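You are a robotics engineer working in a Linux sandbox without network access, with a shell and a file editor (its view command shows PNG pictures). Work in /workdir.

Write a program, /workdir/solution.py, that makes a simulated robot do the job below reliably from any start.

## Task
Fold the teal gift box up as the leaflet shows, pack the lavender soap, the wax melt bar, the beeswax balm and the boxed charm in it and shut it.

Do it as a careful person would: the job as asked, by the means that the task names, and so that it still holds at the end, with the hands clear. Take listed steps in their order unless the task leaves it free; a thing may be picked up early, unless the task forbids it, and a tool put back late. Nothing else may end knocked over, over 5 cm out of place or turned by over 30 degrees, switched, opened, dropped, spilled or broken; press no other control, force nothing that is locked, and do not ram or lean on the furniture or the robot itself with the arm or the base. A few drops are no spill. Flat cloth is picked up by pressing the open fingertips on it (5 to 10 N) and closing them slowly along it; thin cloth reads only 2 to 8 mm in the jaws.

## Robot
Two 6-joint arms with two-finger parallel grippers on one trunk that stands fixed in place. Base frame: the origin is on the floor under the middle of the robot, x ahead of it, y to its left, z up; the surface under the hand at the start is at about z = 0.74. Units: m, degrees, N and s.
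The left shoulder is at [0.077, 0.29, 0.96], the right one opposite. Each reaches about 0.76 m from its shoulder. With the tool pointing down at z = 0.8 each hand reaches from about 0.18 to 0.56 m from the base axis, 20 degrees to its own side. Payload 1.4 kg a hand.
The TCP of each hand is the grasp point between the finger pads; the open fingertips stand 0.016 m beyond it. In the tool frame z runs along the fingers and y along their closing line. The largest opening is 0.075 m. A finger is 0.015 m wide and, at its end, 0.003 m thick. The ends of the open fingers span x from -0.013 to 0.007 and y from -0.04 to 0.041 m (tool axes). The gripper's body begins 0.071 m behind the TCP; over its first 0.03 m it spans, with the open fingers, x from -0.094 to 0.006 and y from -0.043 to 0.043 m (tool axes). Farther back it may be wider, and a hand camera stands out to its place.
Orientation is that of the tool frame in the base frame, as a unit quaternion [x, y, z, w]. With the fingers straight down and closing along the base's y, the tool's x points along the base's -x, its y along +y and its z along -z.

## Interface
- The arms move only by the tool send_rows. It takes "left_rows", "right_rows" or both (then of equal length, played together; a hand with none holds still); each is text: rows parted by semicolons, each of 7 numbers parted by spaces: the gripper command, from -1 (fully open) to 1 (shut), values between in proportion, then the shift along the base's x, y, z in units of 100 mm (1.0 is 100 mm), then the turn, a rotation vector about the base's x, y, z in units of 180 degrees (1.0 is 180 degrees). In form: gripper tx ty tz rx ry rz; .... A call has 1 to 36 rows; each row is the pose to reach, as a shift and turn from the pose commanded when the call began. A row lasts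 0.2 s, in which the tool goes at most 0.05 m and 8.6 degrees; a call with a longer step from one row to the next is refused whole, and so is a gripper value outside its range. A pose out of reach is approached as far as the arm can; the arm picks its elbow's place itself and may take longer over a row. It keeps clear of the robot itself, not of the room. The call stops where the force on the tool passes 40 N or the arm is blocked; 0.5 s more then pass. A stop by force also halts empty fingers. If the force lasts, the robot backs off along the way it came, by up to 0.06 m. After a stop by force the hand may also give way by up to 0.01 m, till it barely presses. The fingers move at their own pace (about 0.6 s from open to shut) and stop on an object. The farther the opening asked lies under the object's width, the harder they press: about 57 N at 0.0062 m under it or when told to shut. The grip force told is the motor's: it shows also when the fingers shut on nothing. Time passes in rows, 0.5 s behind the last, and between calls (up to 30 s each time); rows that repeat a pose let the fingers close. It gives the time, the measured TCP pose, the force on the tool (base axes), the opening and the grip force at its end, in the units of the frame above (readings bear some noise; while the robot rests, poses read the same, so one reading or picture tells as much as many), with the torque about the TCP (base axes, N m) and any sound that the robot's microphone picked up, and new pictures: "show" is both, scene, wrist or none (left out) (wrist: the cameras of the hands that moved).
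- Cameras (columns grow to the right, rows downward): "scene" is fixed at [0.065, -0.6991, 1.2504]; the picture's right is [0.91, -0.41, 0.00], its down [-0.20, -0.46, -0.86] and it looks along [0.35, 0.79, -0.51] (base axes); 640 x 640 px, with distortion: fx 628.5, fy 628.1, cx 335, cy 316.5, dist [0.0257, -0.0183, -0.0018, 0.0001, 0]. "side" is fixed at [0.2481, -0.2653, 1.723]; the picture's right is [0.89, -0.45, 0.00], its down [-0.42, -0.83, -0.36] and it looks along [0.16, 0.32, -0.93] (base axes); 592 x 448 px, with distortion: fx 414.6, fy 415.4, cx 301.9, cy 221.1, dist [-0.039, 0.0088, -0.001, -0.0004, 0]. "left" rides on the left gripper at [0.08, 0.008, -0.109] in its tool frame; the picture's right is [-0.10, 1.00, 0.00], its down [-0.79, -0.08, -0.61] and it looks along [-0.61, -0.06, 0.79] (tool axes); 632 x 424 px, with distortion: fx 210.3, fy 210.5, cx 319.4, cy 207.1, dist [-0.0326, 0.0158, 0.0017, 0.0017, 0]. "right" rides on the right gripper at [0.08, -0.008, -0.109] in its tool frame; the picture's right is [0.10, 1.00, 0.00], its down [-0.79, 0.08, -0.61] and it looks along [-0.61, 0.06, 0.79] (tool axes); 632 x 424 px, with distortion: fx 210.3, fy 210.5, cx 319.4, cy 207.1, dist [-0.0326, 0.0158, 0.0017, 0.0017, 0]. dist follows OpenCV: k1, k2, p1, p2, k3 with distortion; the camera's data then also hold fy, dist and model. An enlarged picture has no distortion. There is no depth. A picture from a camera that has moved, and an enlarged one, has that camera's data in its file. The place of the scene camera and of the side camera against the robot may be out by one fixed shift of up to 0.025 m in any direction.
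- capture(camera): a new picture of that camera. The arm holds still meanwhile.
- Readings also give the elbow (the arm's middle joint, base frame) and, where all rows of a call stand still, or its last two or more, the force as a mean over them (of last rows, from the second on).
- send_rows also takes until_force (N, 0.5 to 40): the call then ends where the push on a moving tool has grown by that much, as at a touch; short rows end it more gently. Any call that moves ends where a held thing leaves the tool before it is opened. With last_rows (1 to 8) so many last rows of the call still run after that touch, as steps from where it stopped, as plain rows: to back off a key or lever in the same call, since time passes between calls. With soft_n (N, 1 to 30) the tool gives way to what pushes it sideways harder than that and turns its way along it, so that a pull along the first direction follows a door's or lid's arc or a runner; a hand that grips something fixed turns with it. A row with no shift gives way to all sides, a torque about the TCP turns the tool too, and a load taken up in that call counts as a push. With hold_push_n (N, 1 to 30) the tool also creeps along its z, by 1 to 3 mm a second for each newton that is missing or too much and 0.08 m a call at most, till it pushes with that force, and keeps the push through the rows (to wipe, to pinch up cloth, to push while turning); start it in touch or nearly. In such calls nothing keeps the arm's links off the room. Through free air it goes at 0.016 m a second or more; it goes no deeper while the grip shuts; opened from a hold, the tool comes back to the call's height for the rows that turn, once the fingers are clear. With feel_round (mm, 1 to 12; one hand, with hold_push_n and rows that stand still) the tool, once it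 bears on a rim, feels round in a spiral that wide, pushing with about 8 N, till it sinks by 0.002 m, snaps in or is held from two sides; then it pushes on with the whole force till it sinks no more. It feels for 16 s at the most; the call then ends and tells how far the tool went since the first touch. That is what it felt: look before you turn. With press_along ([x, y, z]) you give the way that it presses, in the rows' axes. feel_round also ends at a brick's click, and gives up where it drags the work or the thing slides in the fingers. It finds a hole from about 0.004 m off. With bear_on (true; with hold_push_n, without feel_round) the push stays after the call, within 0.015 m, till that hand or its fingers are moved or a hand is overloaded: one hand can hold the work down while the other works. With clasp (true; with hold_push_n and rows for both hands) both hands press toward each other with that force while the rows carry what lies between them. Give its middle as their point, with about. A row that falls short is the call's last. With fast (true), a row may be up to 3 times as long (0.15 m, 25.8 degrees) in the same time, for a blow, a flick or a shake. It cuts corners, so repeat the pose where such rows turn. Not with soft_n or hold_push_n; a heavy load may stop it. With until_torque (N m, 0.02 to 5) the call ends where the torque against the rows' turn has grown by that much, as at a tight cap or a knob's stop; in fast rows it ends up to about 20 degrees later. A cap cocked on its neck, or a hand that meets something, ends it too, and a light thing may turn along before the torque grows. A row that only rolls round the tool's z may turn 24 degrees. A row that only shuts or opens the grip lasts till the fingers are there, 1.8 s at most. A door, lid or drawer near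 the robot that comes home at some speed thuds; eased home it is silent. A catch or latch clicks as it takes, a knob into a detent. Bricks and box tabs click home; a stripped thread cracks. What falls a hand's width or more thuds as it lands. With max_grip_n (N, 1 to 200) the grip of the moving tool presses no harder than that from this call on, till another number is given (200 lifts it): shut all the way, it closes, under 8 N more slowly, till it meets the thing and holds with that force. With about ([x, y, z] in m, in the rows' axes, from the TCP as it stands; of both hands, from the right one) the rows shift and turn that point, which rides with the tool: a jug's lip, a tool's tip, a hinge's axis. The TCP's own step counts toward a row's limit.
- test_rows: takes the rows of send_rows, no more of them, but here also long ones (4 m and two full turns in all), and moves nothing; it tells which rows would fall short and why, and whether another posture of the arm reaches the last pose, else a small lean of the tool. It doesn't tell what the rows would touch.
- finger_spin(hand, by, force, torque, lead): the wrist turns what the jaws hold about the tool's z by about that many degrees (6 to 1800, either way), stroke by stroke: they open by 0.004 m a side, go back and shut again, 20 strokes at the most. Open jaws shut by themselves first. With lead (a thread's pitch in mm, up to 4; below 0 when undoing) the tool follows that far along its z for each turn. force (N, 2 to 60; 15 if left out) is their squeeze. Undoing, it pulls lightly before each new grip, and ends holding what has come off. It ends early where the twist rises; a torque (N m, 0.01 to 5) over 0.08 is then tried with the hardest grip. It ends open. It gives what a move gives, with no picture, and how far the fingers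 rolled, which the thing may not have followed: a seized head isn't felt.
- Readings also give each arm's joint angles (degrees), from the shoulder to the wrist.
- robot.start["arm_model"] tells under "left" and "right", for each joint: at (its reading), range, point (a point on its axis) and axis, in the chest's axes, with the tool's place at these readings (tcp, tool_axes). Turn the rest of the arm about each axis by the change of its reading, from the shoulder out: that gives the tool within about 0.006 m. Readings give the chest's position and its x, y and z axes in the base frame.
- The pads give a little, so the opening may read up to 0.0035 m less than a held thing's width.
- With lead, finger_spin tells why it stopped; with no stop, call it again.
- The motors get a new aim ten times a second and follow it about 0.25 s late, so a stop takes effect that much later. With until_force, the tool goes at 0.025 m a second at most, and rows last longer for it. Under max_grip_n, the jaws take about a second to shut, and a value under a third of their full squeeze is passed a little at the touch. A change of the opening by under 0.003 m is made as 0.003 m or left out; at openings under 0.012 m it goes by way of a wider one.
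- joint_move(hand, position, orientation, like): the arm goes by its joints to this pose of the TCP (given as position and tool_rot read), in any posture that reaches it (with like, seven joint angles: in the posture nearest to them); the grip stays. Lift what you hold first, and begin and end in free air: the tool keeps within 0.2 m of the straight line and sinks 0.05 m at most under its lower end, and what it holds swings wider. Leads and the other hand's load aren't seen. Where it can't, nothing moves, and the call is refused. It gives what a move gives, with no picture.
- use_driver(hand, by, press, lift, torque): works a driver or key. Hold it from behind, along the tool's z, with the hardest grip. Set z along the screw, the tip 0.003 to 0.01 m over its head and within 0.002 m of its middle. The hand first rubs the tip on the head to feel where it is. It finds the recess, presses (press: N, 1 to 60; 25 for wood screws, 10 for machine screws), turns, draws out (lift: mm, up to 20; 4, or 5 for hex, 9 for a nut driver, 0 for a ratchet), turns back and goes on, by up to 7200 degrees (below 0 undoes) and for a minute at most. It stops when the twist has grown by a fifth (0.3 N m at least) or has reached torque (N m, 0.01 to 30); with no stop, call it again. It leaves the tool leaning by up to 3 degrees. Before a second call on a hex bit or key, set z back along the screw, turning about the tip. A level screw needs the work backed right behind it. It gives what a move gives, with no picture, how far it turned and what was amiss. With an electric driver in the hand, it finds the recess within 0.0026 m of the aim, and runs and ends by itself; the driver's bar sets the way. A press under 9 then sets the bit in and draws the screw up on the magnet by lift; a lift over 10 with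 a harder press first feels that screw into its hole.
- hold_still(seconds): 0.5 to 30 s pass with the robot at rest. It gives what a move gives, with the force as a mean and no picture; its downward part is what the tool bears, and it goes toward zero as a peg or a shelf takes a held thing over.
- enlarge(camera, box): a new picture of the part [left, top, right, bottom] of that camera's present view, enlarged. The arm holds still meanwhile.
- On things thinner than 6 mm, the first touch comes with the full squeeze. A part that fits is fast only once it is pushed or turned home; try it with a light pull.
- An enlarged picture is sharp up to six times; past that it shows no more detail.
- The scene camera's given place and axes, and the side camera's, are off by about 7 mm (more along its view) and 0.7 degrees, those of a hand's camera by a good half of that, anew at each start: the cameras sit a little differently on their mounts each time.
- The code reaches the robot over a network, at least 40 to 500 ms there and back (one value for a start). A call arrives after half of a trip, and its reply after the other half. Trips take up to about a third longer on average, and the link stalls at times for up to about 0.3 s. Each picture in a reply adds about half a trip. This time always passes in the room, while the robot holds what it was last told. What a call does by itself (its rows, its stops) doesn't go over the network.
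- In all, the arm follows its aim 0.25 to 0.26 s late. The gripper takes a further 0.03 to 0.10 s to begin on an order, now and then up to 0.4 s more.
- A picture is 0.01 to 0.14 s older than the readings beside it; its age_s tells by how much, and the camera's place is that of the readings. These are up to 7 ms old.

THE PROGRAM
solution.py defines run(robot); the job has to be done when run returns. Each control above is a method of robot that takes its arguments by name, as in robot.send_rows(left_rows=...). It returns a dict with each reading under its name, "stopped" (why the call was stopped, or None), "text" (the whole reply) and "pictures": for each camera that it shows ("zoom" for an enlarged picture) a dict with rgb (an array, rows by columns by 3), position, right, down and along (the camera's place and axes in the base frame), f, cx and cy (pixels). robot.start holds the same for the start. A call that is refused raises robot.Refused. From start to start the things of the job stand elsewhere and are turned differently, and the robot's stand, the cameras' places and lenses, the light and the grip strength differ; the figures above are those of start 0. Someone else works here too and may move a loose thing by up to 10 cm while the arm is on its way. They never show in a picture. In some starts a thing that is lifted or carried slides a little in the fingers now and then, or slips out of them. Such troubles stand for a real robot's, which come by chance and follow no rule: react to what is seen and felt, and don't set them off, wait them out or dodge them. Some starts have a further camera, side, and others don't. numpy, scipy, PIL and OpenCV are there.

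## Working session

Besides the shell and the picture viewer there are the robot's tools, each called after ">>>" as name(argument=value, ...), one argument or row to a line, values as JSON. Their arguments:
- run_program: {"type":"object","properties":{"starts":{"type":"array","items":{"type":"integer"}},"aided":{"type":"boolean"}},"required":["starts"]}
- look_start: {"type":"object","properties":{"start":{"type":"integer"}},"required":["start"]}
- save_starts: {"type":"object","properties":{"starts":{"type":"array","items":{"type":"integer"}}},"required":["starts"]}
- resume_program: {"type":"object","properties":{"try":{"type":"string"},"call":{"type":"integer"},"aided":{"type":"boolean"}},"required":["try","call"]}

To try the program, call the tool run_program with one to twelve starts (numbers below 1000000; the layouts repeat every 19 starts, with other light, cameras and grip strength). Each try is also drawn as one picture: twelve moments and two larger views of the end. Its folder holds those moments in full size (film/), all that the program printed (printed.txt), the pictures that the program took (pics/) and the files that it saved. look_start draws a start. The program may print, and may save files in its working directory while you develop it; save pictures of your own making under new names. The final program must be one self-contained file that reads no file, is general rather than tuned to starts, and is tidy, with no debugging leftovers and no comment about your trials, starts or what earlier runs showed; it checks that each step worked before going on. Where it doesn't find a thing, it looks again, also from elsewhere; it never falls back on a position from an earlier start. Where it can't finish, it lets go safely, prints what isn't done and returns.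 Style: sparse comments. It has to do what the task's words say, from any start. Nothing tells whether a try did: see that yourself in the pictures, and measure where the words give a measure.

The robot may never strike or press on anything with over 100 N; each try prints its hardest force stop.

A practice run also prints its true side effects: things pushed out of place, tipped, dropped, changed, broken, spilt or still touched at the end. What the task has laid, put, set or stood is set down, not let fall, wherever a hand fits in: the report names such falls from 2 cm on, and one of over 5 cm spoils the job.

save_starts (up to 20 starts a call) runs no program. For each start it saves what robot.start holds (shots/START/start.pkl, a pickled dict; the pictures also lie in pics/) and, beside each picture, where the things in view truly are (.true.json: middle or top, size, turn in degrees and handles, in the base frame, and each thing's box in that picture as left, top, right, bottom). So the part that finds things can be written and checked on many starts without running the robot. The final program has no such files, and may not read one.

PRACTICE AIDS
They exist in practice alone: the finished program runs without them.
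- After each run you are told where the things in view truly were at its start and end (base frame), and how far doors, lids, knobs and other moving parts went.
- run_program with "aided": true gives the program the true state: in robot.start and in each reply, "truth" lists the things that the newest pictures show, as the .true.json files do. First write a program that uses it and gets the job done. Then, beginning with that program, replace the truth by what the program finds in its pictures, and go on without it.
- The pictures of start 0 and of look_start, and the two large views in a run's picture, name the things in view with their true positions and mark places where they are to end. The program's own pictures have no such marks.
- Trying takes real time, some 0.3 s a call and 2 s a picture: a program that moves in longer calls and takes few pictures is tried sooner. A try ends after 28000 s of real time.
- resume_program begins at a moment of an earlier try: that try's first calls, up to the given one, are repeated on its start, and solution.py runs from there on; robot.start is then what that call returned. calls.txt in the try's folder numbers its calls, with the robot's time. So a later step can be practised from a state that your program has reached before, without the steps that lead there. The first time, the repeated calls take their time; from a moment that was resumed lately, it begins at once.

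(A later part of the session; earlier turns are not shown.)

>>> run_program(
  starts=[0],
  aided=true,
)

```text
start 0: the program ran to its end; ended at 6 s after 5 calls; force stops 0; side effects: none; picture: runs/002_start0/film.png
truly, at the start (base frame, m): teal gift box middle [0.317, 0.004, 0.741], turned -65.0 degrees; lavender soap middle [0.261, 0.251, 0.749], turned -127.0 degrees; teal gift box inside top [0.319, 0.005, 0.743], turned -65.0 degrees; wax melt bar middle [0.441, 0.378, 0.748], turned -127.0 degrees; beeswax balm middle [0.372, -0.203, 0.749], turned 160.0 degrees; boxed charm middle [0.341, -0.312, 0.748], turned 166.0 degrees; teal gift box right front ear middle [0.274, -0.142, 0.741], turned to -0.0 degrees (shut 90.0, open 0.0); teal gift box right side middle [0.366, -0.099, 0.741], turned to 0.0 degrees (shut 90.0, open 0.0); teal gift box front wall middle [0.228, -0.038, 0.741], turned to -0.0 degrees (shut 90.0, open 0.0); teal gift box wall top middle [0.204, -0.049, 0.741], turned to -0.0 degrees (shut 90.0, open 0.0); teal gift box inner wall middle [0.181, -0.06, 0.741], turned to -0.0 degrees (shut 90.0, open 0.0); teal gift box left side middle [0.268, 0.108, 0.741], turned to 0.0 degrees (shut 90.0, open 0.0); teal gift box left back ear middle [0.358, 0.15, 0.741], turned to 0.0 degrees (shut 90.0, open 0.0); teal gift box right back ear middle [0.455, -0.056, 0.741], turned to 0.0 degrees (shut 90.0, open 0.0); teal gift box back wall middle [0.407, 0.047, 0.741], turned to -0.0 degrees (shut 90.0, open 0.0); teal gift box left front ear middle [0.176, 0.064, 0.741], turned to -0.0 degrees (shut 90.0, open 0.0)
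truly, at the end (base frame, m): teal gift box middle [0.317, 0.004, 0.741], turned -65.0 degrees; lavender soap middle [0.261, 0.251, 0.749], turned -127.0 degrees; teal gift box inside top [0.319, 0.005, 0.743], turned -65.0 degrees; wax melt bar middle [0.441, 0.378, 0.748], turned -127.0 degrees; beeswax balm middle [0.372, -0.203, 0.749], turned 160.0 degrees; boxed charm middle [0.341, -0.312, 0.748], turned 166.0 degrees; teal gift box right front ear middle [0.274, -0.142, 0.741], turned to -0.0 degrees (shut 90.0, open 0.0); teal gift box left back ear middle [0.358, 0.15, 0.741], turned to 0.0 degrees (shut 90.0, open 0.0); teal gift box right side middle [0.366, -0.099, 0.741], turned to 0.0 degrees (shut 90.0, open 0.0); teal gift box left side middle [0.268, 0.108, 0.741], turned to 0.0 degrees (shut 90.0, open 0.0); teal gift box left lid wing middle [0.45, 0.182, 0.741], turned to 0.0 degrees (shut 90.0, open 0.0); teal gift box wall top middle [0.204, -0.049, 0.741], turned to -0.0 degrees (shut 90.0, open 0.0); teal gift box inner wall middle [0.181, -0.06, 0.741], turned to -0.0 degrees (shut 90.0, open 0.0); teal gift box front wall middle [0.228, -0.038, 0.741], turned to -0.0 degrees (shut 90.0, open 0.0); teal gift box left front ear middle [0.176, 0.064, 0.741], turned to -0.0 degrees (shut 90.0, open 0.0); teal gift box back wall middle [0.407, 0.047, 0.741], turned to -0.0 degrees (shut 90.0, open 0.0)
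truly, parts that move: teal gift box right front ear turns from 90 (shut) to 0 (open) degrees: -0 at the start, -0 to -0 on the way, -0 at the end; teal gift box right side turns from 90 (shut) to 0 (open) degrees: 0 at the start, 0 to 0 on the way, 0 at the end; teal gift box front wall turns from 90 (shut) to 0 (open) degrees: -0 at the start, -0 to -0 on the way, -0 at the end; teal gift box wall top turns from 90 (shut) to 0 (open) degrees: -0 at the start, -0 to -0 on the way, -0 at the end; teal gift box inner wall turns from 90 (shut) to 0 (open) degrees: -0 at the start, -0 to -0 on the way, -0 at the end; teal gift box left side turns from 90 (shut) to 0 (open) degrees: 0 at the start, 0 to 0 on the way, 0 at the end; teal gift box left back ear turns from 90 (shut) to 0 (open) degrees: 0 at the start, 0 to 0 on the way, 0 at the end; teal gift box right back ear turns from 90 (shut) to 0 (open) degrees: 0 at the start, 0 to 0 on the way, 0 at the end
 [0.441, 0.378, 0.748], 'size': [0.07, 0.036, 0.017], 'yaw': -127.0, 'tilt': 0, 'foot_top_z': [0.74, 0.757]}
{'name': 'beeswax balm', 'centre': [0.372, -0.203, 0.749], 'size': [0.047, 0.047, 0.018], 'yaw': 160.0, 'tilt': 0, 'foot_top_z': [0.74, 0.758]}
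{'name': 'boxed charm', 'centre': [0.341, -0.312, 0.748], 'size': [0.054, 0.036, 0.016], 'yaw': 166.0, 'tilt': 0, 'foot_top_z': [0.74, 0.756]}
{'name': 'teal gift box right front ear', 'centre': [0.274, -0.142, 0.741], 'handles': [[0.252, -0.148, 0.741]], 'moves': 'turns', 'axis': [-0.43, 0.9, 0.0], 'pivot': [0.3, -0.131, 0.741], 'now': -0.0, 'shut_open': [90.0, 0.0]}
{'name': 'teal gift box left back ear', 'centre': [0.358, 0.15, 0.741], 'handles': [[0.379, 0.149, 0.741]], 'moves': 'turns', 'axis': [0.43, -0.9, 0.0], 'pivot': [0.334, 0.139, 0.741], 'now': 0.0, 'shut_open': [90.0, 0.0]}
{'name': 'teal gift box right side', 'centre': [0.366, -0.099, 0.741], 'moves': 'turns', 'axis': [-0.9, -0.43, 0.0], 'pivot': [0.356, -0.078, 0.741], 'now': 0.0, 'shut_open': [90.0, 0.0]}
{'name': 'teal gift box left side', 'centre': [0.268, 0.108, 0.741], 'moves': 'turns', 'axis': [0.9, 0.43, 0.0], 'pivot': [0.278, 0.087, 0.741], 'now': 0.0, 'shut_open': [90.0, 0.0]}
{'name': 'teal gift box left lid wing', 'centre': [0.45, 0.182, 0.741], 'handles': [[0.454, 0.197, 0.741]], 'moves': 'turns', 'axis': [0.9, 0.43, 0.0], 'pivot': [0.455, 0.166, 0.741], 'now': 0.0, 'shut_open': [90.0, 0.0]}
{'name': 'teal gift box wall top', 'centre': [0.204, -0.049, 0.741], 'moves': 'turns', 'axis': [-0.43, 0.9, 0.0], 'pivot': [0.207, -0.048, 0.741], 'now': -0.0, 'shut_open': [90.0, 0.0]}
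{'name': 'teal gift box inner wall', 'centre': [0.181, -0.06, 0.741], 'handles': [[0.168, -0.066, 0.741]], 'moves': 'turns', 'axis': [-0.43, 0.9, 0.0], 'pivot': [0.201, -0.051, 0.741], 'now': -0.0, 'shut_open': [90.0, 0.0]}
{'name': 'teal gift box front wall', 'centre': [0.228, -0.038, 0.741], 'moves': 'turns', 'axis': [-0.43, 0.9, 0.0], 'pivot': [0.248, -0.028, 0.741], 'now': -0.0, 'shut_open': [90.0, 0.0]}
{'name': 'teal gift box left front ear', 'centre': [0.176, 0.064, 0.741], 'handles': [[0.16, 0.046, 0.741]], 'moves': 'turns', 'axis': [-0.43, 0.9, 0.0], 'pivot': [0.202, 0.077, 0.741], 'now': -0.0, 'shut_open': [90.0, 0.0]}
{'name': 'teal gift box back wall', 'centre': [0.407, 0.047, 0.741], 'moves': 'turns', 'axis': [0.43, -0.9, 0.0], 'pivot': [0.386, 0.037, 0.741], 'now': -0.0, 'shut_open': [90.0, 0.0]}
2.38 times; it has an f, cx and cy of its own
taken
```

```bash
cd /workdir; ls -R runs/002_start0; cat runs/002_start0/calls.txt; head -c 9000 runs/002_start0/printed.txt | cut -c1-400
```

```text
runs/002_start0:
calls.txt
film
film.png
pics
printed.txt
solution.py

runs/002_start0/film:
00_0s.png
01_0s.png
02_0s.png
03_2s.png
04_2s.png
05_2s.png
06_2s.png
07_2s.png
08_2s.png
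09_6s.png
10_6s.png
11_6s.png

runs/002_start0/pics:
000_left.json
000_left.png
000_right.json
000_right.png
000_scene.json
000_scene.png
000_side.json
000_side.png
001_left.json
001_left.png
001_right.json
001_right.png
001_scene.json
001_scene.png
002_zoom.json
002_zoom.png
003_zoom.json
003_zoom.png
004_side.json
004_side.png
005_zoom.json
005_zoom.png
1 1.8 s send_rows
2 3.1 s enlarge
3 3.8 s enlarge
4 4.6 s capture
5 5.4 s enlarge
['Refused', 'start']
{'name': 'teal gift box', 'centre': [0.317, 0.004, 0.741], 'size': [0.183, 0.153, 0.003], 'yaw': -65.0, 'tilt': 0, 'foot_top_z': [0.74, 0.743]}
{'name': 'lavender soap', 'centre': [0.261, 0.251, 0.749], 'size': [0.064, 0.044, 0.018], 'yaw': -127.0, 'tilt': 0, 'foot_top_z': [0.74, 0.758]}
{'name': 'teal gift box inside', 'top': [0.319, 0.005, 0.743], 'size': [0.156, 0.116], 'yaw': -65.0}
{'name': 'wax melt bar', 'centre': [0.441, 0.378, 0.748], 'size': [0.07, 0.036, 0.017], 'yaw': -127.0, 'tilt': 0, 'foot_top_z': [0.74, 0.757]}
{'name': 'beeswax balm', 'centre': [0.372, -0.203, 0.749], 'size': [0.047, 0.047, 0.018], 'yaw': 160.0, 'tilt': 0, 'foot_top_z': [0.74, 0.758]}
{'name': 'boxed charm', 'centre': [0.341, -0.312, 0.748], 'size': [0.054, 0.036, 0.016], 'yaw': 166.0, 'tilt': 0, 'foot_top_z': [0.74, 0.756]}
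{'name': 'teal gift box right front ear', 'centre': [0.274, -0.142, 0.741], 'handles': [[0.252, -0.148, 0.741]], 'moves': 'turns', 'axis': [-0.43, 0.9, 0.0], 'pivot': [0.3, -0.131, 0.741], 'now': -0.0, 'shut_open': [90.0, 0.0]}
{'name': 'teal gift box right side', 'centre': [0.366, -0.099, 0.741], 'moves': 'turns', 'axis': [-0.9, -0.43, 0.0], 'pivot': [0.356, -0.078, 0.741], 'now': 0.0, 'shut_open': [90.0, 0.0]}
{'name': 'teal gift box front wall', 'centre': [0.228, -0.038, 0.741], 'moves': 'turns', 'axis': [-0.43, 0.9, 0.0], 'pivot': [0.248, -0.028, 0.741], 'now': -0.0, 'shut_open': [90.0, 0.0]}
{'name': 'teal gift box wall top', 'centre': [0.204, -0.049, 0.741], 'moves': 'turns', 'axis': [-0.43, 0.9, 0.0], 'pivot': [0.207, -0.048, 0.741], 'now': -0.0, 'shut_open': [90.0, 0.0]}
{'name': 'teal gift box inner wall', 'centre': [0.181, -0.06, 0.741], 'handles': [[0.168, -0.066, 0.741]], 'moves': 'turns', 'axis': [-0.43, 0.9, 0.0], 'pivot': [0.201, -0.051, 0.741], 'now': -0.0, 'shut_open': [90.0, 0.0]}
{'name': 'teal gift box left side', 'centre': [0.268, 0.108, 0.741], 'moves': 'turns', 'axis': [0.9, 0.43, 0.0], 'pivot': [0.278, 0.087, 0.741], 'now': 0.0, 'shut_open': [90.0, 0.0]}
{'name': 'teal gift box left back ear', 'centre': [0.358, 0.15, 0.741], 'handles': [[0.379, 0.149, 0.741]], 'moves': 'turns', 'axis': [0.43, -0.9, 0.0], 'pivot': [0.334, 0.139, 0.741], 'now': 0.0, 'shut_open': [90.0, 0.0]}
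{'name': 'teal gift box right back ear', 'centre': [0.455, -0.056, 0.741], 'handles': [[0.471, -0.044, 0.741]], 'moves': 'turns', 'axis': [0.43, -0.9, 0.0], 'pivot': [0.433, -0.068, 0.741], 'now': 0.0, 'shut_open': [90.0, 0.0]}
{'name': 'teal gift box back wall', 'centre': [0.407, 0.047, 0.741], 'moves': 'turns', 'axis': [0.43, -0.9, 0.0], 'pivot': [0.386, 0.037, 0.741], 'now': -0.0, 'shut_open': [90.0, 0.0]}
{'name': 'teal gift box left front ear', 'centre': [0.176, 0.064, 0.741], 'handles': [[0.16, 0.046, 0.741]], 'moves': 'turns', 'axis': [-0.43, 0.9, 0.0], 'pivot': [0.202, 0.077, 0.741], 'now': -0.0, 'shut_open': [90.0, 0.0]}
time: 1.8
left_position: [0.2921, 0.2217, 1.0339]
left_tool_rot: [0.0, 1.0, -0.004, 0.003]
left_wrist_force: [1.9, -0.2, 1.9]
left_moment: [0.01, -0.03, 0.04]
left_opening: 0.075
left_grasp_force: 0.1
left_joint angles: [15.6, 4.0, 0.0, 88.1, 87.6, 89.6, 15.6]
left_elbow: [0.097, 0.29, 1.2231]
left hand out of reach, approached as far as the arm can: row 5 (row 5: joint 4 at its end (1 is at the shoulder); short by 0.027 m and 0.0 degrees)
right_position: [0.2888, -0.2496, 0.9992]
right_tool_rot: [0.009, 1.0, 0.003, 0.005]
right_wrist_force: [1.4, 1.4, 0.5]
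right_moment: [0.04, -0.05, -0.06]
right_opening: 0.075
right_grasp_force: 0.0
right_joint angles: [10.2, 0.6, 0.0, 99.6, 79.2, 89.7, 11.2]
right_elbow: [0.0821, -0.296, 1.2241]
left joints allow a turn about the tool's z of: [120.0, -90.0]
right joints allow a turn about the tool's z of: [110.0, -130.0]
chest position: [0.0, 0.0001, 0.9598]
chest axes: [[1.0, 0.0, 0.0], [0.0, 1.0, 0.0], [0.0, 0.0, 1.0]]
dict_keys(['stopped', 'text', 'time', 'left_position', 'left_tool_rot', 'left_wrist_force', 'left_moment', 'left_opening', 'left_grasp_force', 'left_joint angles', 'left_elbow', 'left hand out of reach, approached as far as the arm can', 'right_position', 'right_tool_rot', 'right_wrist_force', 'right_moment', 'right_opening', 'right_grasp_force', 'right_joint angles', 'right_elbow', "left joints a
{'name': 'teal gift box', 'centre': [0.317, 0.004, 0.741], 'size': [0.183, 0.153, 0.003], 'yaw': -65.0, 'tilt': 0, 'foot_top_z': [0.74, 0.743]}
{'name': 'lavender soap', 'centre': [0.261, 0.251, 0.749], 'size': [0.064, 0.044, 0.018], 'yaw': -127.0, 'tilt': 0, 'foot_top_z': [0.74, 0.758]}
{'name': 'teal gift box inside', 'top': [0.319, 0.005, 0.743], 'size': [0.156, 0.116], 'yaw': -65.0}
{'name': 'wax melt bar', 'centre': [0.441, 0.378, 0.748], 'size': [0.07, 0.036, 0.017], 'yaw': -127.0, 'tilt': 0, 'foot_top_z': [0.74, 0.757]}
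{'name': 'beeswax balm', 'centre': [0.372, -0.203, 0.749], 'size': [0.047, 0.047, 0.018], 'yaw': 160.0, 'tilt': 0, 'foot_top_z': [0.74, 0.758]}
{'name': 'boxed charm', 'centre': [0.341, -0.312, 0.748], 'size': [0.054, 0.036, 0.016], 'yaw': 166.0, 'tilt': 0, 'foot_top_z': [0.74, 0.756]}
{'name': 'teal gift box right front ear', 'centre': [0.274, -0.142, 0.741], 'handles': [[0.252, -0.148, 0.741]], 'moves': 'turns', 'axis': [-0.43, 0.9, 0.0], 'pivot': [0.3, -0.131, 0.741], 'now': -0.0, 'shut_open': [90.0, 0.0]}
{'name': 'teal gift box left back ear', 'centre': [0.358, 0.15, 0.741], 'handles': [[0.379, 0.149, 0.741]], 'moves': 'turns', 'axis': [0.43, -0.9, 0.0], 'pivot': [0.334, 0.139, 0.741], 'now': 0.0, 'shut_open': [90.0, 0.0]}
{'name': 'teal gift box right side', 'centre': [0.366, -0.099, 0.741], 'moves': 'turns', 'axis': [-0.9, -0.43, 0.0], 'pivot': [0.356, -0.078, 0.741], 'now': 0.0, 'shut_open': [90.0, 0.0]}
{'name': 'teal gift box left side', 'centre': [0.268, 0.108, 0.741], 'moves': 'turns', 'axis': [0.9, 0.43, 0.0], 'pivot': [0.278, 0.087, 0.741], 'now': 0.0, 'shut_open': [90.0, 0.0]}
{'name': 'teal gift box left lid wing', 'centre': [0.45, 0.182, 0.741], 'handles': [[0.454, 0.197, 0.741]], 'moves': 'turns', 'axis': [0.9, 0.43, 0.0], 'pivot': [0.455, 0.166, 0.741], 'now': 0.0, 'shut_open': [90.0, 0.0]}
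{'name': 'teal gift box wall top', 'centre': [0.204, -0.049, 0.741], 'moves': 'turns', 'axis': [-0.43, 0.9, 0.0], 'pivot': [0.207, -0.048, 0.741], 'now': -0.0, 'shut_open': [90.0, 0.0]}
{'name': 'teal gift box inner wall', 'centre': [0.181, -0.06, 0.741], 'handles': [[0.168, -0.066, 0.741]], 'moves': 'turns', 'axis': [-0.43, 0.9, 0.0], 'pivot': [0.201, -0.051, 0.741], 'now': -0.0, 'shut_open': [90.0, 0.0]}
{'name': 'teal gift box front wall', 'centre': [0.228, -0.038, 0.741], 'moves': 'turns', 'axis': [-0.43, 0.9, 0.0], 'pivot': [0.248, -0.028, 0.741], 'now': -0.0, 'shut_open': [90.0, 0.0]}
{'name': 'teal gift box left front ear', 'centre': [0.176, 0.064, 0.741], 'handles': [[0.16, 0.046, 0.741]], 'moves': 'turns', 'axis': [-0.43, 0.9, 0.0], 'pivot': [0.202, 0.077, 0.741], 'now': -0.0, 'shut_open': [90.0, 0.0]}
{'name': 'teal gift box back wall', 'centre': [0.407, 0.047, 0.741], 'moves': 'turns', 'axis': [0.43, -0.9, 0.0], 'pivot': [0.386, 0.037, 0.741], 'now': -0.0, 'shut_open': [90.0, 0.0]}
2.38 times; it has an f, cx and cy of its own
taken
```

View /workdir/runs/002_start0/pics/003_zoom.png

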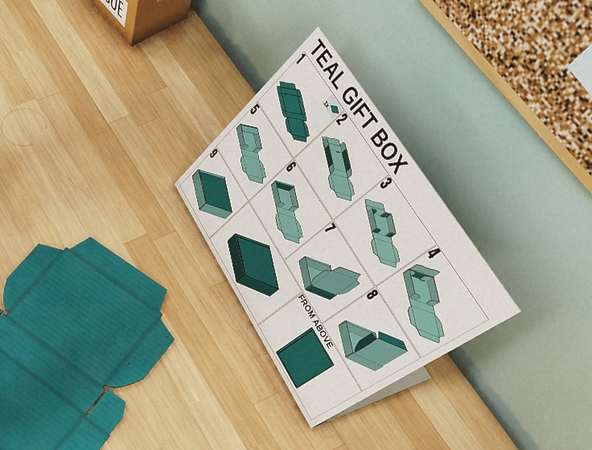

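View /workdir/runs/002_start0/pics/002_zoom.png

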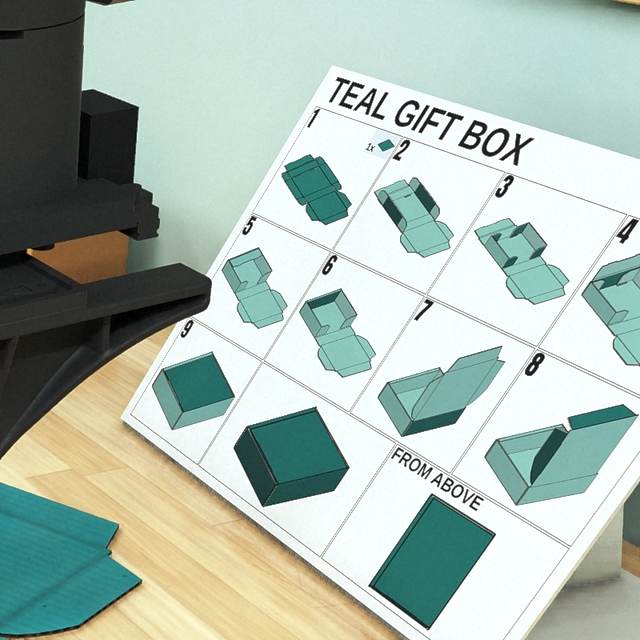

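View /workdir/runs/002_start0/pics/005_zoom.png

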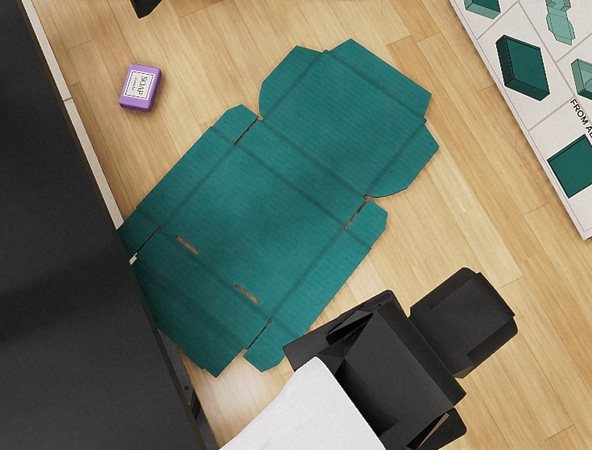

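```bash
cd /workdir; cat > solution.py <<'E'
def run(robot):
    rows=';'.join(f'-1 {-0.05*i} {0.3*i} {0.0*i} 0 0 0' for i in range(1,9))
    rows2=';'.join(f'-1 {-0.05*i} {-0.3*i} {0.05*i} 0 0 0' for i in range(1,9))
    r=robot.send_rows(left_rows=rows,right_rows=rows2,show='both')
    for b in [[0,170,107,277],[70,160,177,267],[140,160,247,267],[0,230,107,337],[80,230,187,337],[160,230,267,337],[0,290,107,397],[90,280,197,387],[180,280,287,387]]:
        r=robot.enlarge(camera='scene',box=b)
    r=robot.capture(camera='side')
    for t in r.get('truth',[]): print(t)
E
```

```text
(no output)
```

>>> run_program(
  starts=[3],
  aided=true,
)

```text
start 3: the program ran to its end; ended at 4 s after 11 calls; force stops 0; side effects: none; picture: runs/003_start3/film.png
truly, at the start (base frame, m): teal gift box middle [0.512, 0.178, 0.741], turned 81.0 degrees; lavender soap middle [0.413, 0.386, 0.749], turned 7.0 degrees; teal gift box inside top [0.51, 0.178, 0.743], turned 81.0 degrees; wax melt bar middle [0.531, 0.382, 0.748], turned -126.0 degrees; beeswax balm middle [0.708, 0.029, 0.749], turned 81.0 degrees; boxed charm middle [0.396, -0.087, 0.748], turned -54.0 degrees; teal gift box right lid wing middle [0.334, 0.31, 0.741], turned to 0.0 degrees (shut 90.0, open 0.0); teal gift box lid middle [0.321, 0.207, 0.741], turned to -0.0 degrees (shut 90.0, open 0.0); teal gift box lid flap middle [0.233, 0.22, 0.741], turned to -0.0 degrees (shut 90.0, open 0.0); teal gift box back wall middle [0.414, 0.193, 0.741], turned to -0.0 degrees (shut 90.0, open 0.0); teal gift box right back ear middle [0.432, 0.306, 0.741], turned to 0.0 degrees (shut 90.0, open 0.0); teal gift box left lid wing middle [0.303, 0.105, 0.741], turned to 0.0 degrees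 (shut 90.0, open 0.0); teal gift box left back ear middle [0.398, 0.08, 0.741], turned to 0.0 degrees (shut 90.0, open 0.0); teal gift box right side middle [0.529, 0.291, 0.741], turned to 0.0 degrees (shut 90.0, open 0.0); teal gift box left side middle [0.495, 0.065, 0.741], turned to 0.0 degrees (shut 90.0, open 0.0); teal gift box front wall middle [0.61, 0.163, 0.741], turned to -0.0 degrees (shut 90.0, open 0.0)
truly, at the end (base frame, m): teal gift box middle [0.512, 0.178, 0.741], turned 81.0 degrees; lavender soap middle [0.413, 0.386, 0.749], turned 7.0 degrees; teal gift box inside top [0.51, 0.178, 0.743], turned 81.0 degrees; wax melt bar middle [0.531, 0.382, 0.748], turned -126.0 degrees; beeswax balm middle [0.708, 0.029, 0.749], turned 81.0 degrees; boxed charm middle [0.396, -0.087, 0.748], turned -54.0 degrees; teal gift box right lid wing middle [0.334, 0.31, 0.741], turned to 0.0 degrees (shut 90.0, open 0.0); teal gift box right back ear middle [0.432, 0.306, 0.741], turned to 0.0 degrees (shut 90.0, open 0.0); teal gift box lid flap middle [0.233, 0.22, 0.741], turned to -0.0 degrees (shut 90.0, open 0.0); teal gift box lid middle [0.321, 0.207, 0.741], turned to -0.0 degrees (shut 90.0, open 0.0); teal gift box right side middle [0.529, 0.291, 0.741], turned to 0.0 degrees (shut 90.0, open 0.0); teal gift box back wall middle [0.414, 0.193, 0.741], turned to -0.0 degrees (shut 90.0, open 0.0)
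truly, parts that move: teal gift box right lid wing turns from 90 (shut) to 0 (open) degrees: 0 at the start, 0 to 0 on the way, 0 at the end; teal gift box lid turns from 90 (shut) to 0 (open) degrees: -0 at the start, -0 to -0 on the way, -0 at the end; teal gift box lid flap turns from 90 (shut) to 0 (open) degrees: -0 at the start, -0 to -0 on the way, -0 at the end; teal gift box back wall turns from 90 (shut) to 0 (open) degrees: -0 at the start, -0 to -0 on the way, -0 at the end; teal gift box right back ear turns from 90 (shut) to 0 (open) degrees: 0 at the start, 0 to 0 on the way, 0 at the end; teal gift box left lid wing turns from 90 (shut) to 0 (open) degrees: 0 at the start, 0 to 0 on the way, 0 at the end; teal gift box left back ear turns from 90 (shut) to 0 (open) degrees: 0 at the start, 0 to 0 on the way, 0 at the end; teal gift box right side turns from 90 (shut) to 0 (open) degrees: 0 at the start, 0 to 0 on the way, 0 at the end
{'name': 'teal gift box', 'centre': [0.512, 0.178, 0.741], 'size': [0.183, 0.153, 0.003], 'yaw': 81.0, 'tilt': 0, 'foot_top_z': [0.74, 0.743]}
{'name': 'lavender soap', 'centre': [0.413, 0.386, 0.749], 'size': [0.064, 0.044, 0.018], 'yaw': 7.0, 'tilt': 0, 'foot_top_z': [0.74, 0.758]}
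{'name': 'teal gift box inside', 'top': [0.51, 0.178, 0.743], 'size': [0.156, 0.116], 'yaw': 81.0}
{'name': 'wax melt bar', 'centre': [0.531, 0.382, 0.748], 'size': [0.07, 0.036, 0.017], 'yaw': -126.0, 'tilt': 0, 'foot_top_z': [0.74, 0.757]}
{'name': 'beeswax balm', 'centre': [0.708, 0.029, 0.749], 'size': [0.047, 0.047, 0.018], 'yaw': 81.0, 'tilt': 0, 'foot_top_z': [0.74, 0.758]}
{'name': 'boxed charm', 'centre': [0.396, -0.087, 0.748], 'size': [0.054, 0.036, 0.016], 'yaw': -54.0, 'tilt': 0, 'foot_top_z': [0.74, 0.756]}
{'name': 'teal gift box right lid wing', 'centre': [0.334, 0.31, 0.741], 'handles': [[0.326, 0.324, 0.741]], 'moves': 'turns', 'axis': [0.99, -0.15, 0.0], 'pivot': [0.334, 0.293, 0.741], 'now': 0.0, 'shut_open': [90.0, 0.0]}
{'name': 'teal gift box right back ear', 'centre': [0.432, 0.306, 0.741], 'handles': [[0.412, 0.304, 0.741]], 'moves': 'turns', 'axis': [0.15, 0.99, 0.0], 'pivot': [0.457, 0.303, 0.741], 'now': 0.0, 'shut_open': [90.0, 0.0]}
{'name': 'teal gift box lid flap', 'centre': [0.233, 0.22, 0.741], 'handles': [[0.222, 0.222, 0.741]], 'moves': 'turns', 'axis': [0.15, 0.99, 0.0], 'pivot': [0.251, 0.218, 0.741], 'now': -0.0, 'shut_open': [90.0, 0.0]}
{'name': 'teal gift box lid', 'centre': [0.321, 0.207, 0.741], 'moves': 'turns', 'axis': [0.15, 0.99, 0.0], 'pivot': [0.392, 0.196, 0.741], 'now': -0.0, 'shut_open': [90.0, 0.0]}
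{'name': 'teal gift box right side', 'centre': [0.529, 0.291, 0.741], 'moves': 'turns', 'axis': [0.99, -0.15, 0.0], 'pivot': [0.526, 0.269, 0.741], 'now': 0.0, 'shut_open': [90.0, 0.0]}
{'name': 'teal gift box back wall', 'centre': [0.414, 0.193, 0.741], 'moves': 'turns', 'axis': [0.15, 0.99, 0.0], 'pivot': [0.436, 0.19, 0.741], 'now': -0.0, 'shut_open': [90.0, 0.0]}
```

```bash
cd /workdir; python3 -c "
from PIL import Image
import glob
fs=sorted(glob.glob('runs/003_start3/pics/*zoom.png'))
W=Image.new('RGB',(1920,1920))
for i,f in enumerate(fs): W.paste(Image.open(f),((i%3)*640,(i//3)*640))
W.save('/tmp/all.png')
"
```

```text
(no output)
```

View /tmp/all.png

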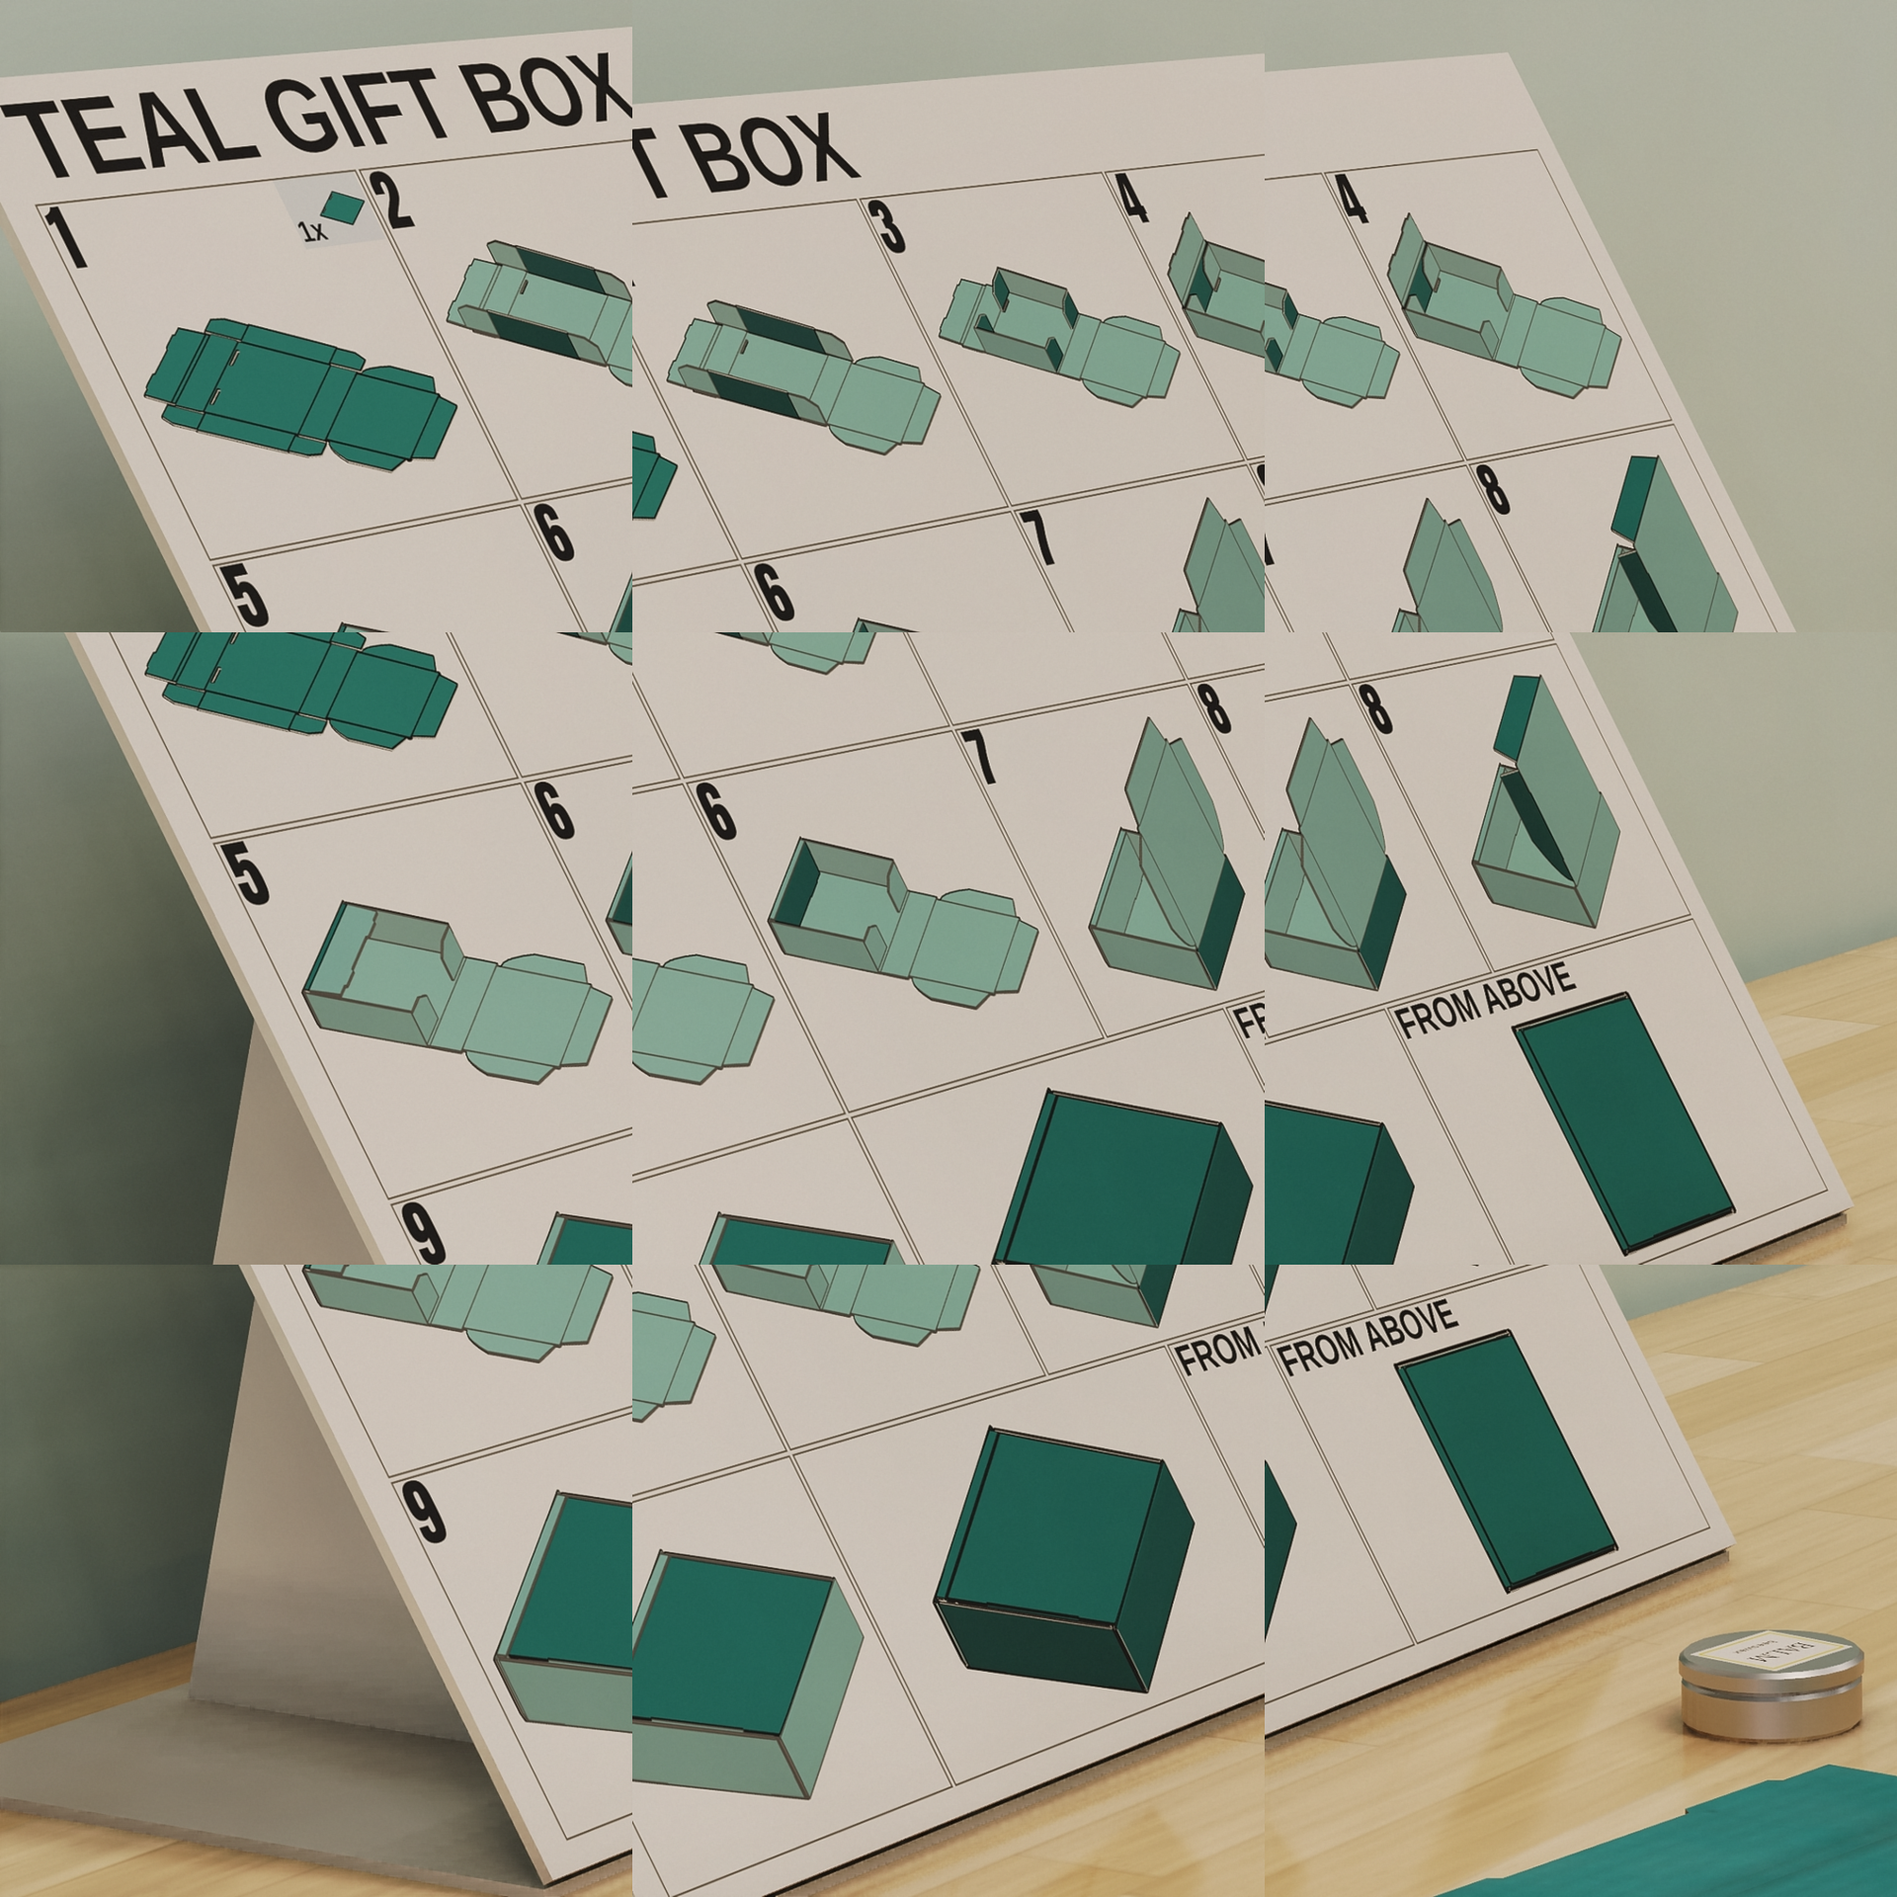

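```bash
cd /workdir; pip list 2>/dev/null | head -30; which gcc g++ cc; mkdir -p dev; cat > dev/geo0.py <<'E'
import json,glob,pickle,numpy as np,collections
acc=collections.defaultdict(list)
for s in range(19):
    th={}
    for f in glob.glob(f'shots/{s}/pics/*.true.json'):
        for t in json.load(open(f))['things']: th[t['name']]=t
    b=th['teal gift box']; c=np.array(b['centre'][:2]); a=np.radians(b['yaw'])
    R=np.array([[np.cos(a),np.sin(a)],[-np.sin(a),np.cos(a)]])
    for n,t in th.items():
        if 'moves' in t:
            h=t.get('handles',[[np.nan]*3])[0]
            acc[n].append(np.r_[R@(np.array(t['pivot'][:2])-c),R@(np.array(t['centre'][:2])-c),R@(np.array(h[:2])-c),R@t['axis'][:2]*.001])
        if 'top' in t: acc[n].append(R@(np.array(t['top'][:2])-c))
for n,v in sorted(acc.items()): print(n[14:].ljust(18),len(v),np.round(np.mean(v,0)*1000,1))
for s in range(19):
    d=pickle.load(open(f'shots/{s}/start.pkl','rb'))
    print(s,d['left_position'],d['right_position'],d['chest position'],[ (c,p['position'].round(2).tolist(),p['f'],p['rgb'].shape[:2]) for c,p in d['pictures'].items() if c in('scene','side')], d['pictures']['left']['f'],d['pictures']['left']['rgb'].shape[:2])
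E
python3 dev/geo0.py
```

```text
back wall          19 [-0.1 76.6 -0.2 99.3  nan  nan  1.   0. ]
front wall         15 [  0.  -76.5   0.2 -99.4   nan   nan  -1.   -0. ]
inner wall         13 [   0.3 -128.5    0.2 -150.8    0.3 -164.8   -1.    -0. ]
inside             19 [-0.1  1.9]
left back ear      14 [-114.8   73.1 -114.2   98.5 -104.8  117.5    1.     0. ]
left front ear     13 [-114.7  -73.3 -113.9 -102.  -104.7 -124.2   -1.    -0. ]
left lid wing      8 [ -87.2  193.2 -104.2  195.8 -116.   206.1   -0.     1. ]
left side          18 [-9.150e+01 -0.000e+00 -1.144e+02 -1.000e-01        nan        nan
 -0.000e+00  1.000e+00]
lid                6 [  0.3 121.5  -0.3 193.2   nan   nan   1.    0. ]
lid flap           6 [-0.000e+00  2.645e+02  0.000e+00  2.828e+02 -2.000e-01  2.938e+02
  1.000e+00  0.000e+00]
right back ear     16 [114.6  73.5 113.6  99.  109.5 118.2   1.    0. ]
right front ear    17 [ 114.9  -73.   114.1 -101.5  109.9 -123.8   -1.    -0. ]
right lid wing     11 [ 86.6 193.6 103.6 196.5 115.8 206.7   0.   -1. ]
right side         19 [ 9.140e+01  1.000e-01  1.141e+02  3.000e-01        nan        nan
  0.000e+00 -1.000e+00]
wall top           14 [ 2.000e-01 -1.216e+02  1.000e-01 -1.252e+02        nan        nan
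 -1.000e+00 -0.000e+00]
0 [0.3078, 0.1245, 0.9961] [0.3065, -0.1275, 0.9519] [0.0, 0.0001, 0.9598] [('scene', [0.06, -0.7, 1.25], 628.5, (640, 640)), ('side', [0.25, -0.27, 1.72], 414.6, (448, 592))] 210.3 (424, 632)
1 [0.3295, 0.2177, 0.9999] [0.2682, -0.0583, 0.9505] [0.0001, -0.0, 0.96] [('scene', [0.2, 0.81, 1.03], 662.5, (640, 640)), ('side', [0.09, 0.02, 1.68], 480.1, (448, 592))] 210.3 (424, 632)
2 [0.2654, 0.059, 1.0075] [0.3483, -0.1835, 0.9519] [0.0, 0.0003, 0.96] [('scene', [0.26, 0.68, 1.11], 613.0, (640, 640)), ('side', [0.26, -0.11, 1.74], 495.9, (448, 592))] 210.3 (424, 632)
3 [0.3256, 0.2667, 1.0287] [0.3031, -0.3867, 0.9485] [0.0, 0.0001, 0.9601] [('scene', [0.04, 1.13, 1.1], 889.8, (640, 640)), ('side', [0.38, -0.16, 1.75], 468.5, (448, 592))] 210.3 (424, 632)
4 [0.286, 0.2733, 1.0228] [0.3, -0.397, 0.9468] [-0.0, 0.0, 0.9601] [('scene', [0.13, 1.22, 1.15], 828.3, (640, 640)), ('side', [0.36, -0.21, 1.78], 539.1, (448, 592))] 210.3 (424, 632)
5 [0.3318, 0.2071, 0.9736] [0.2696, -0.0496, 0.9514] [-0.0001, 0.0002, 0.9599] [('scene', [0.42, -0.83, 1.09], 706.4, (640, 640)), ('side', [0.25, -0.2, 1.76], 412.8, (448, 592))] 210.3 (424, 632)
6 [0.3058, 0.1381, 1.0092] [0.3001, -0.1411, 1.0044] [-0.0, -0.0001, 0.96] [('scene', [0.32, 0.73, 1.19], 582.3, (640, 640)), ('side', [0.12, -0.24, 1.99], 586.3, (448, 592))] 210.3 (424, 632)
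7 [0.3041, 0.2538, 1.0006] [0.2686, -0.0546, 0.9881] [-0.0001, 0.0003, 0.9599] [('scene', [0.16, 0.85, 1.05], 602.7, (640, 640)), ('side', [0.37, -0.02, 1.75], 493.5, (448, 592))] 210.3 (424, 632)
8 [0.2986, 0.5527, 0.9516] [0.2651, -0.0517, 0.9513] [-0.0, -0.0001, 0.9602] [('scene', [0.09, -0.6, 1.18], 674.4, (640, 640)), ('side', [0.31, 0.02, 1.76], 447.0, (448, 592))] 210.3 (424, 632)
9 [0.3008, 0.1446, 0.9977] [0.2606, -0.0731, 0.9913] [-0.0, -0.0001, 0.9601] [('scene', [0.19, 1.28, 1.29], 889.8, (640, 640)), ('side', [0.34, -0.02, 1.83], 402.3, (448, 592))] 210.3 (424, 632)
10 [0.3207, 0.1025, 0.9518] [0.3506, -0.1788, 0.9519] [-0.0, 0.0, 0.9599] [('scene', [0.01, -0.78, 1.08], 844.8, (640, 640)), ('side', [0.14, -0.01, 2.07], 586.3, (448, 592))] 210.3 (424, 632)
11 [0.3212, 0.0974, 0.9521] [0.3053, -0.1313, 0.9518] [-0.0, -0.0, 0.9599] [('scene', [0.15, -0.85, 1.13], 822.6, (640, 640)), ('side', [0.27, -0.11, 1.77], 428.6, (448, 592))] 210.3 (424, 632)
12 [0.3665, 0.2241, 0.9513] [0.2569, -0.0907, 0.9958] [-0.0, -0.0, 0.9599] [('scene', [0.27, -0.73, 1.18], 542.2, (640, 640)), ('side', [0.32, 0.01, 1.73], 497.0, (448, 592))] 210.3 (424, 632)
13 [0.3124, 0.1133, 0.9816] [0.3067, -0.1282, 0.9507] [-0.0002, 0.0002, 0.9598] [('scene', [0.57, -0.8, 1.06], 701.8, (640, 640)), ('side', [0.12, 0.03, 1.74], 376.1, (448, 592))] 210.3 (424, 632)
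14 [0.2717, 0.0328, 0.9531] [0.3026, -0.254, 0.9508] [0.0001, -0.0001, 0.9599] [('scene', [0.04, -0.86, 1.23], 636.0, (640, 640)), ('side', [0.49, 0.05, 1.79], 452.7, (448, 592))] 210.3 (424, 632)
15 [0.2476, 0.4818, 1.0178] [0.3176, -0.1023, 0.9524] [-0.0002, -0.0001, 0.9598] [('scene', [0.19, -0.77, 1.13], 780.3, (640, 640)), ('side', [0.27, 0.1, 1.81], 522.4, (448, 592))] 210.3 (424, 632)
16 [0.333, 0.216, 0.9508] [0.3581, -0.4739, 0.951] [-0.0, 0.0002, 0.9601] [('scene', [0.25, 0.77, 1.23], 638.2, (640, 640)), ('side', [0.21, -0.06, 1.8], 432.2, (448, 592))] 210.3 (424, 632)
17 [0.2677, 0.043, 0.953] [0.2691, -0.5791, 0.9518] [0.0, 0.0001, 0.9599] [('scene', [0.16, 0.97, 1.33], 889.8, (640, 640)), ('side', [0.1, -0.32, 2.1], 586.3, (448, 592))] 210.3 (424, 632)
18 [0.2731, 0.0053, 0.9527] [0.3566, -0.2897, 0.9507] [-0.0002, -0.0001, 0.96] [('scene', [0.12, -0.82, 1.15], 795.1, (640, 640)), ('side', [0.24, -0.36, 1.66], 439.0, (448, 592))] 210.3 (424, 632)which: no gcc in (/usr/local/sbin:/usr/local/bin:/usr/sbin:/usr/bin:/sbin:/bin)
which: no g++ in (/usr/local/sbin:/usr/local/bin:/usr/sbin:/usr/bin:/sbin:/bin)
which: no cc in (/usr/local/sbin:/usr/local/bin:/usr/sbin:/usr/bin:/sbin:/bin)
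```

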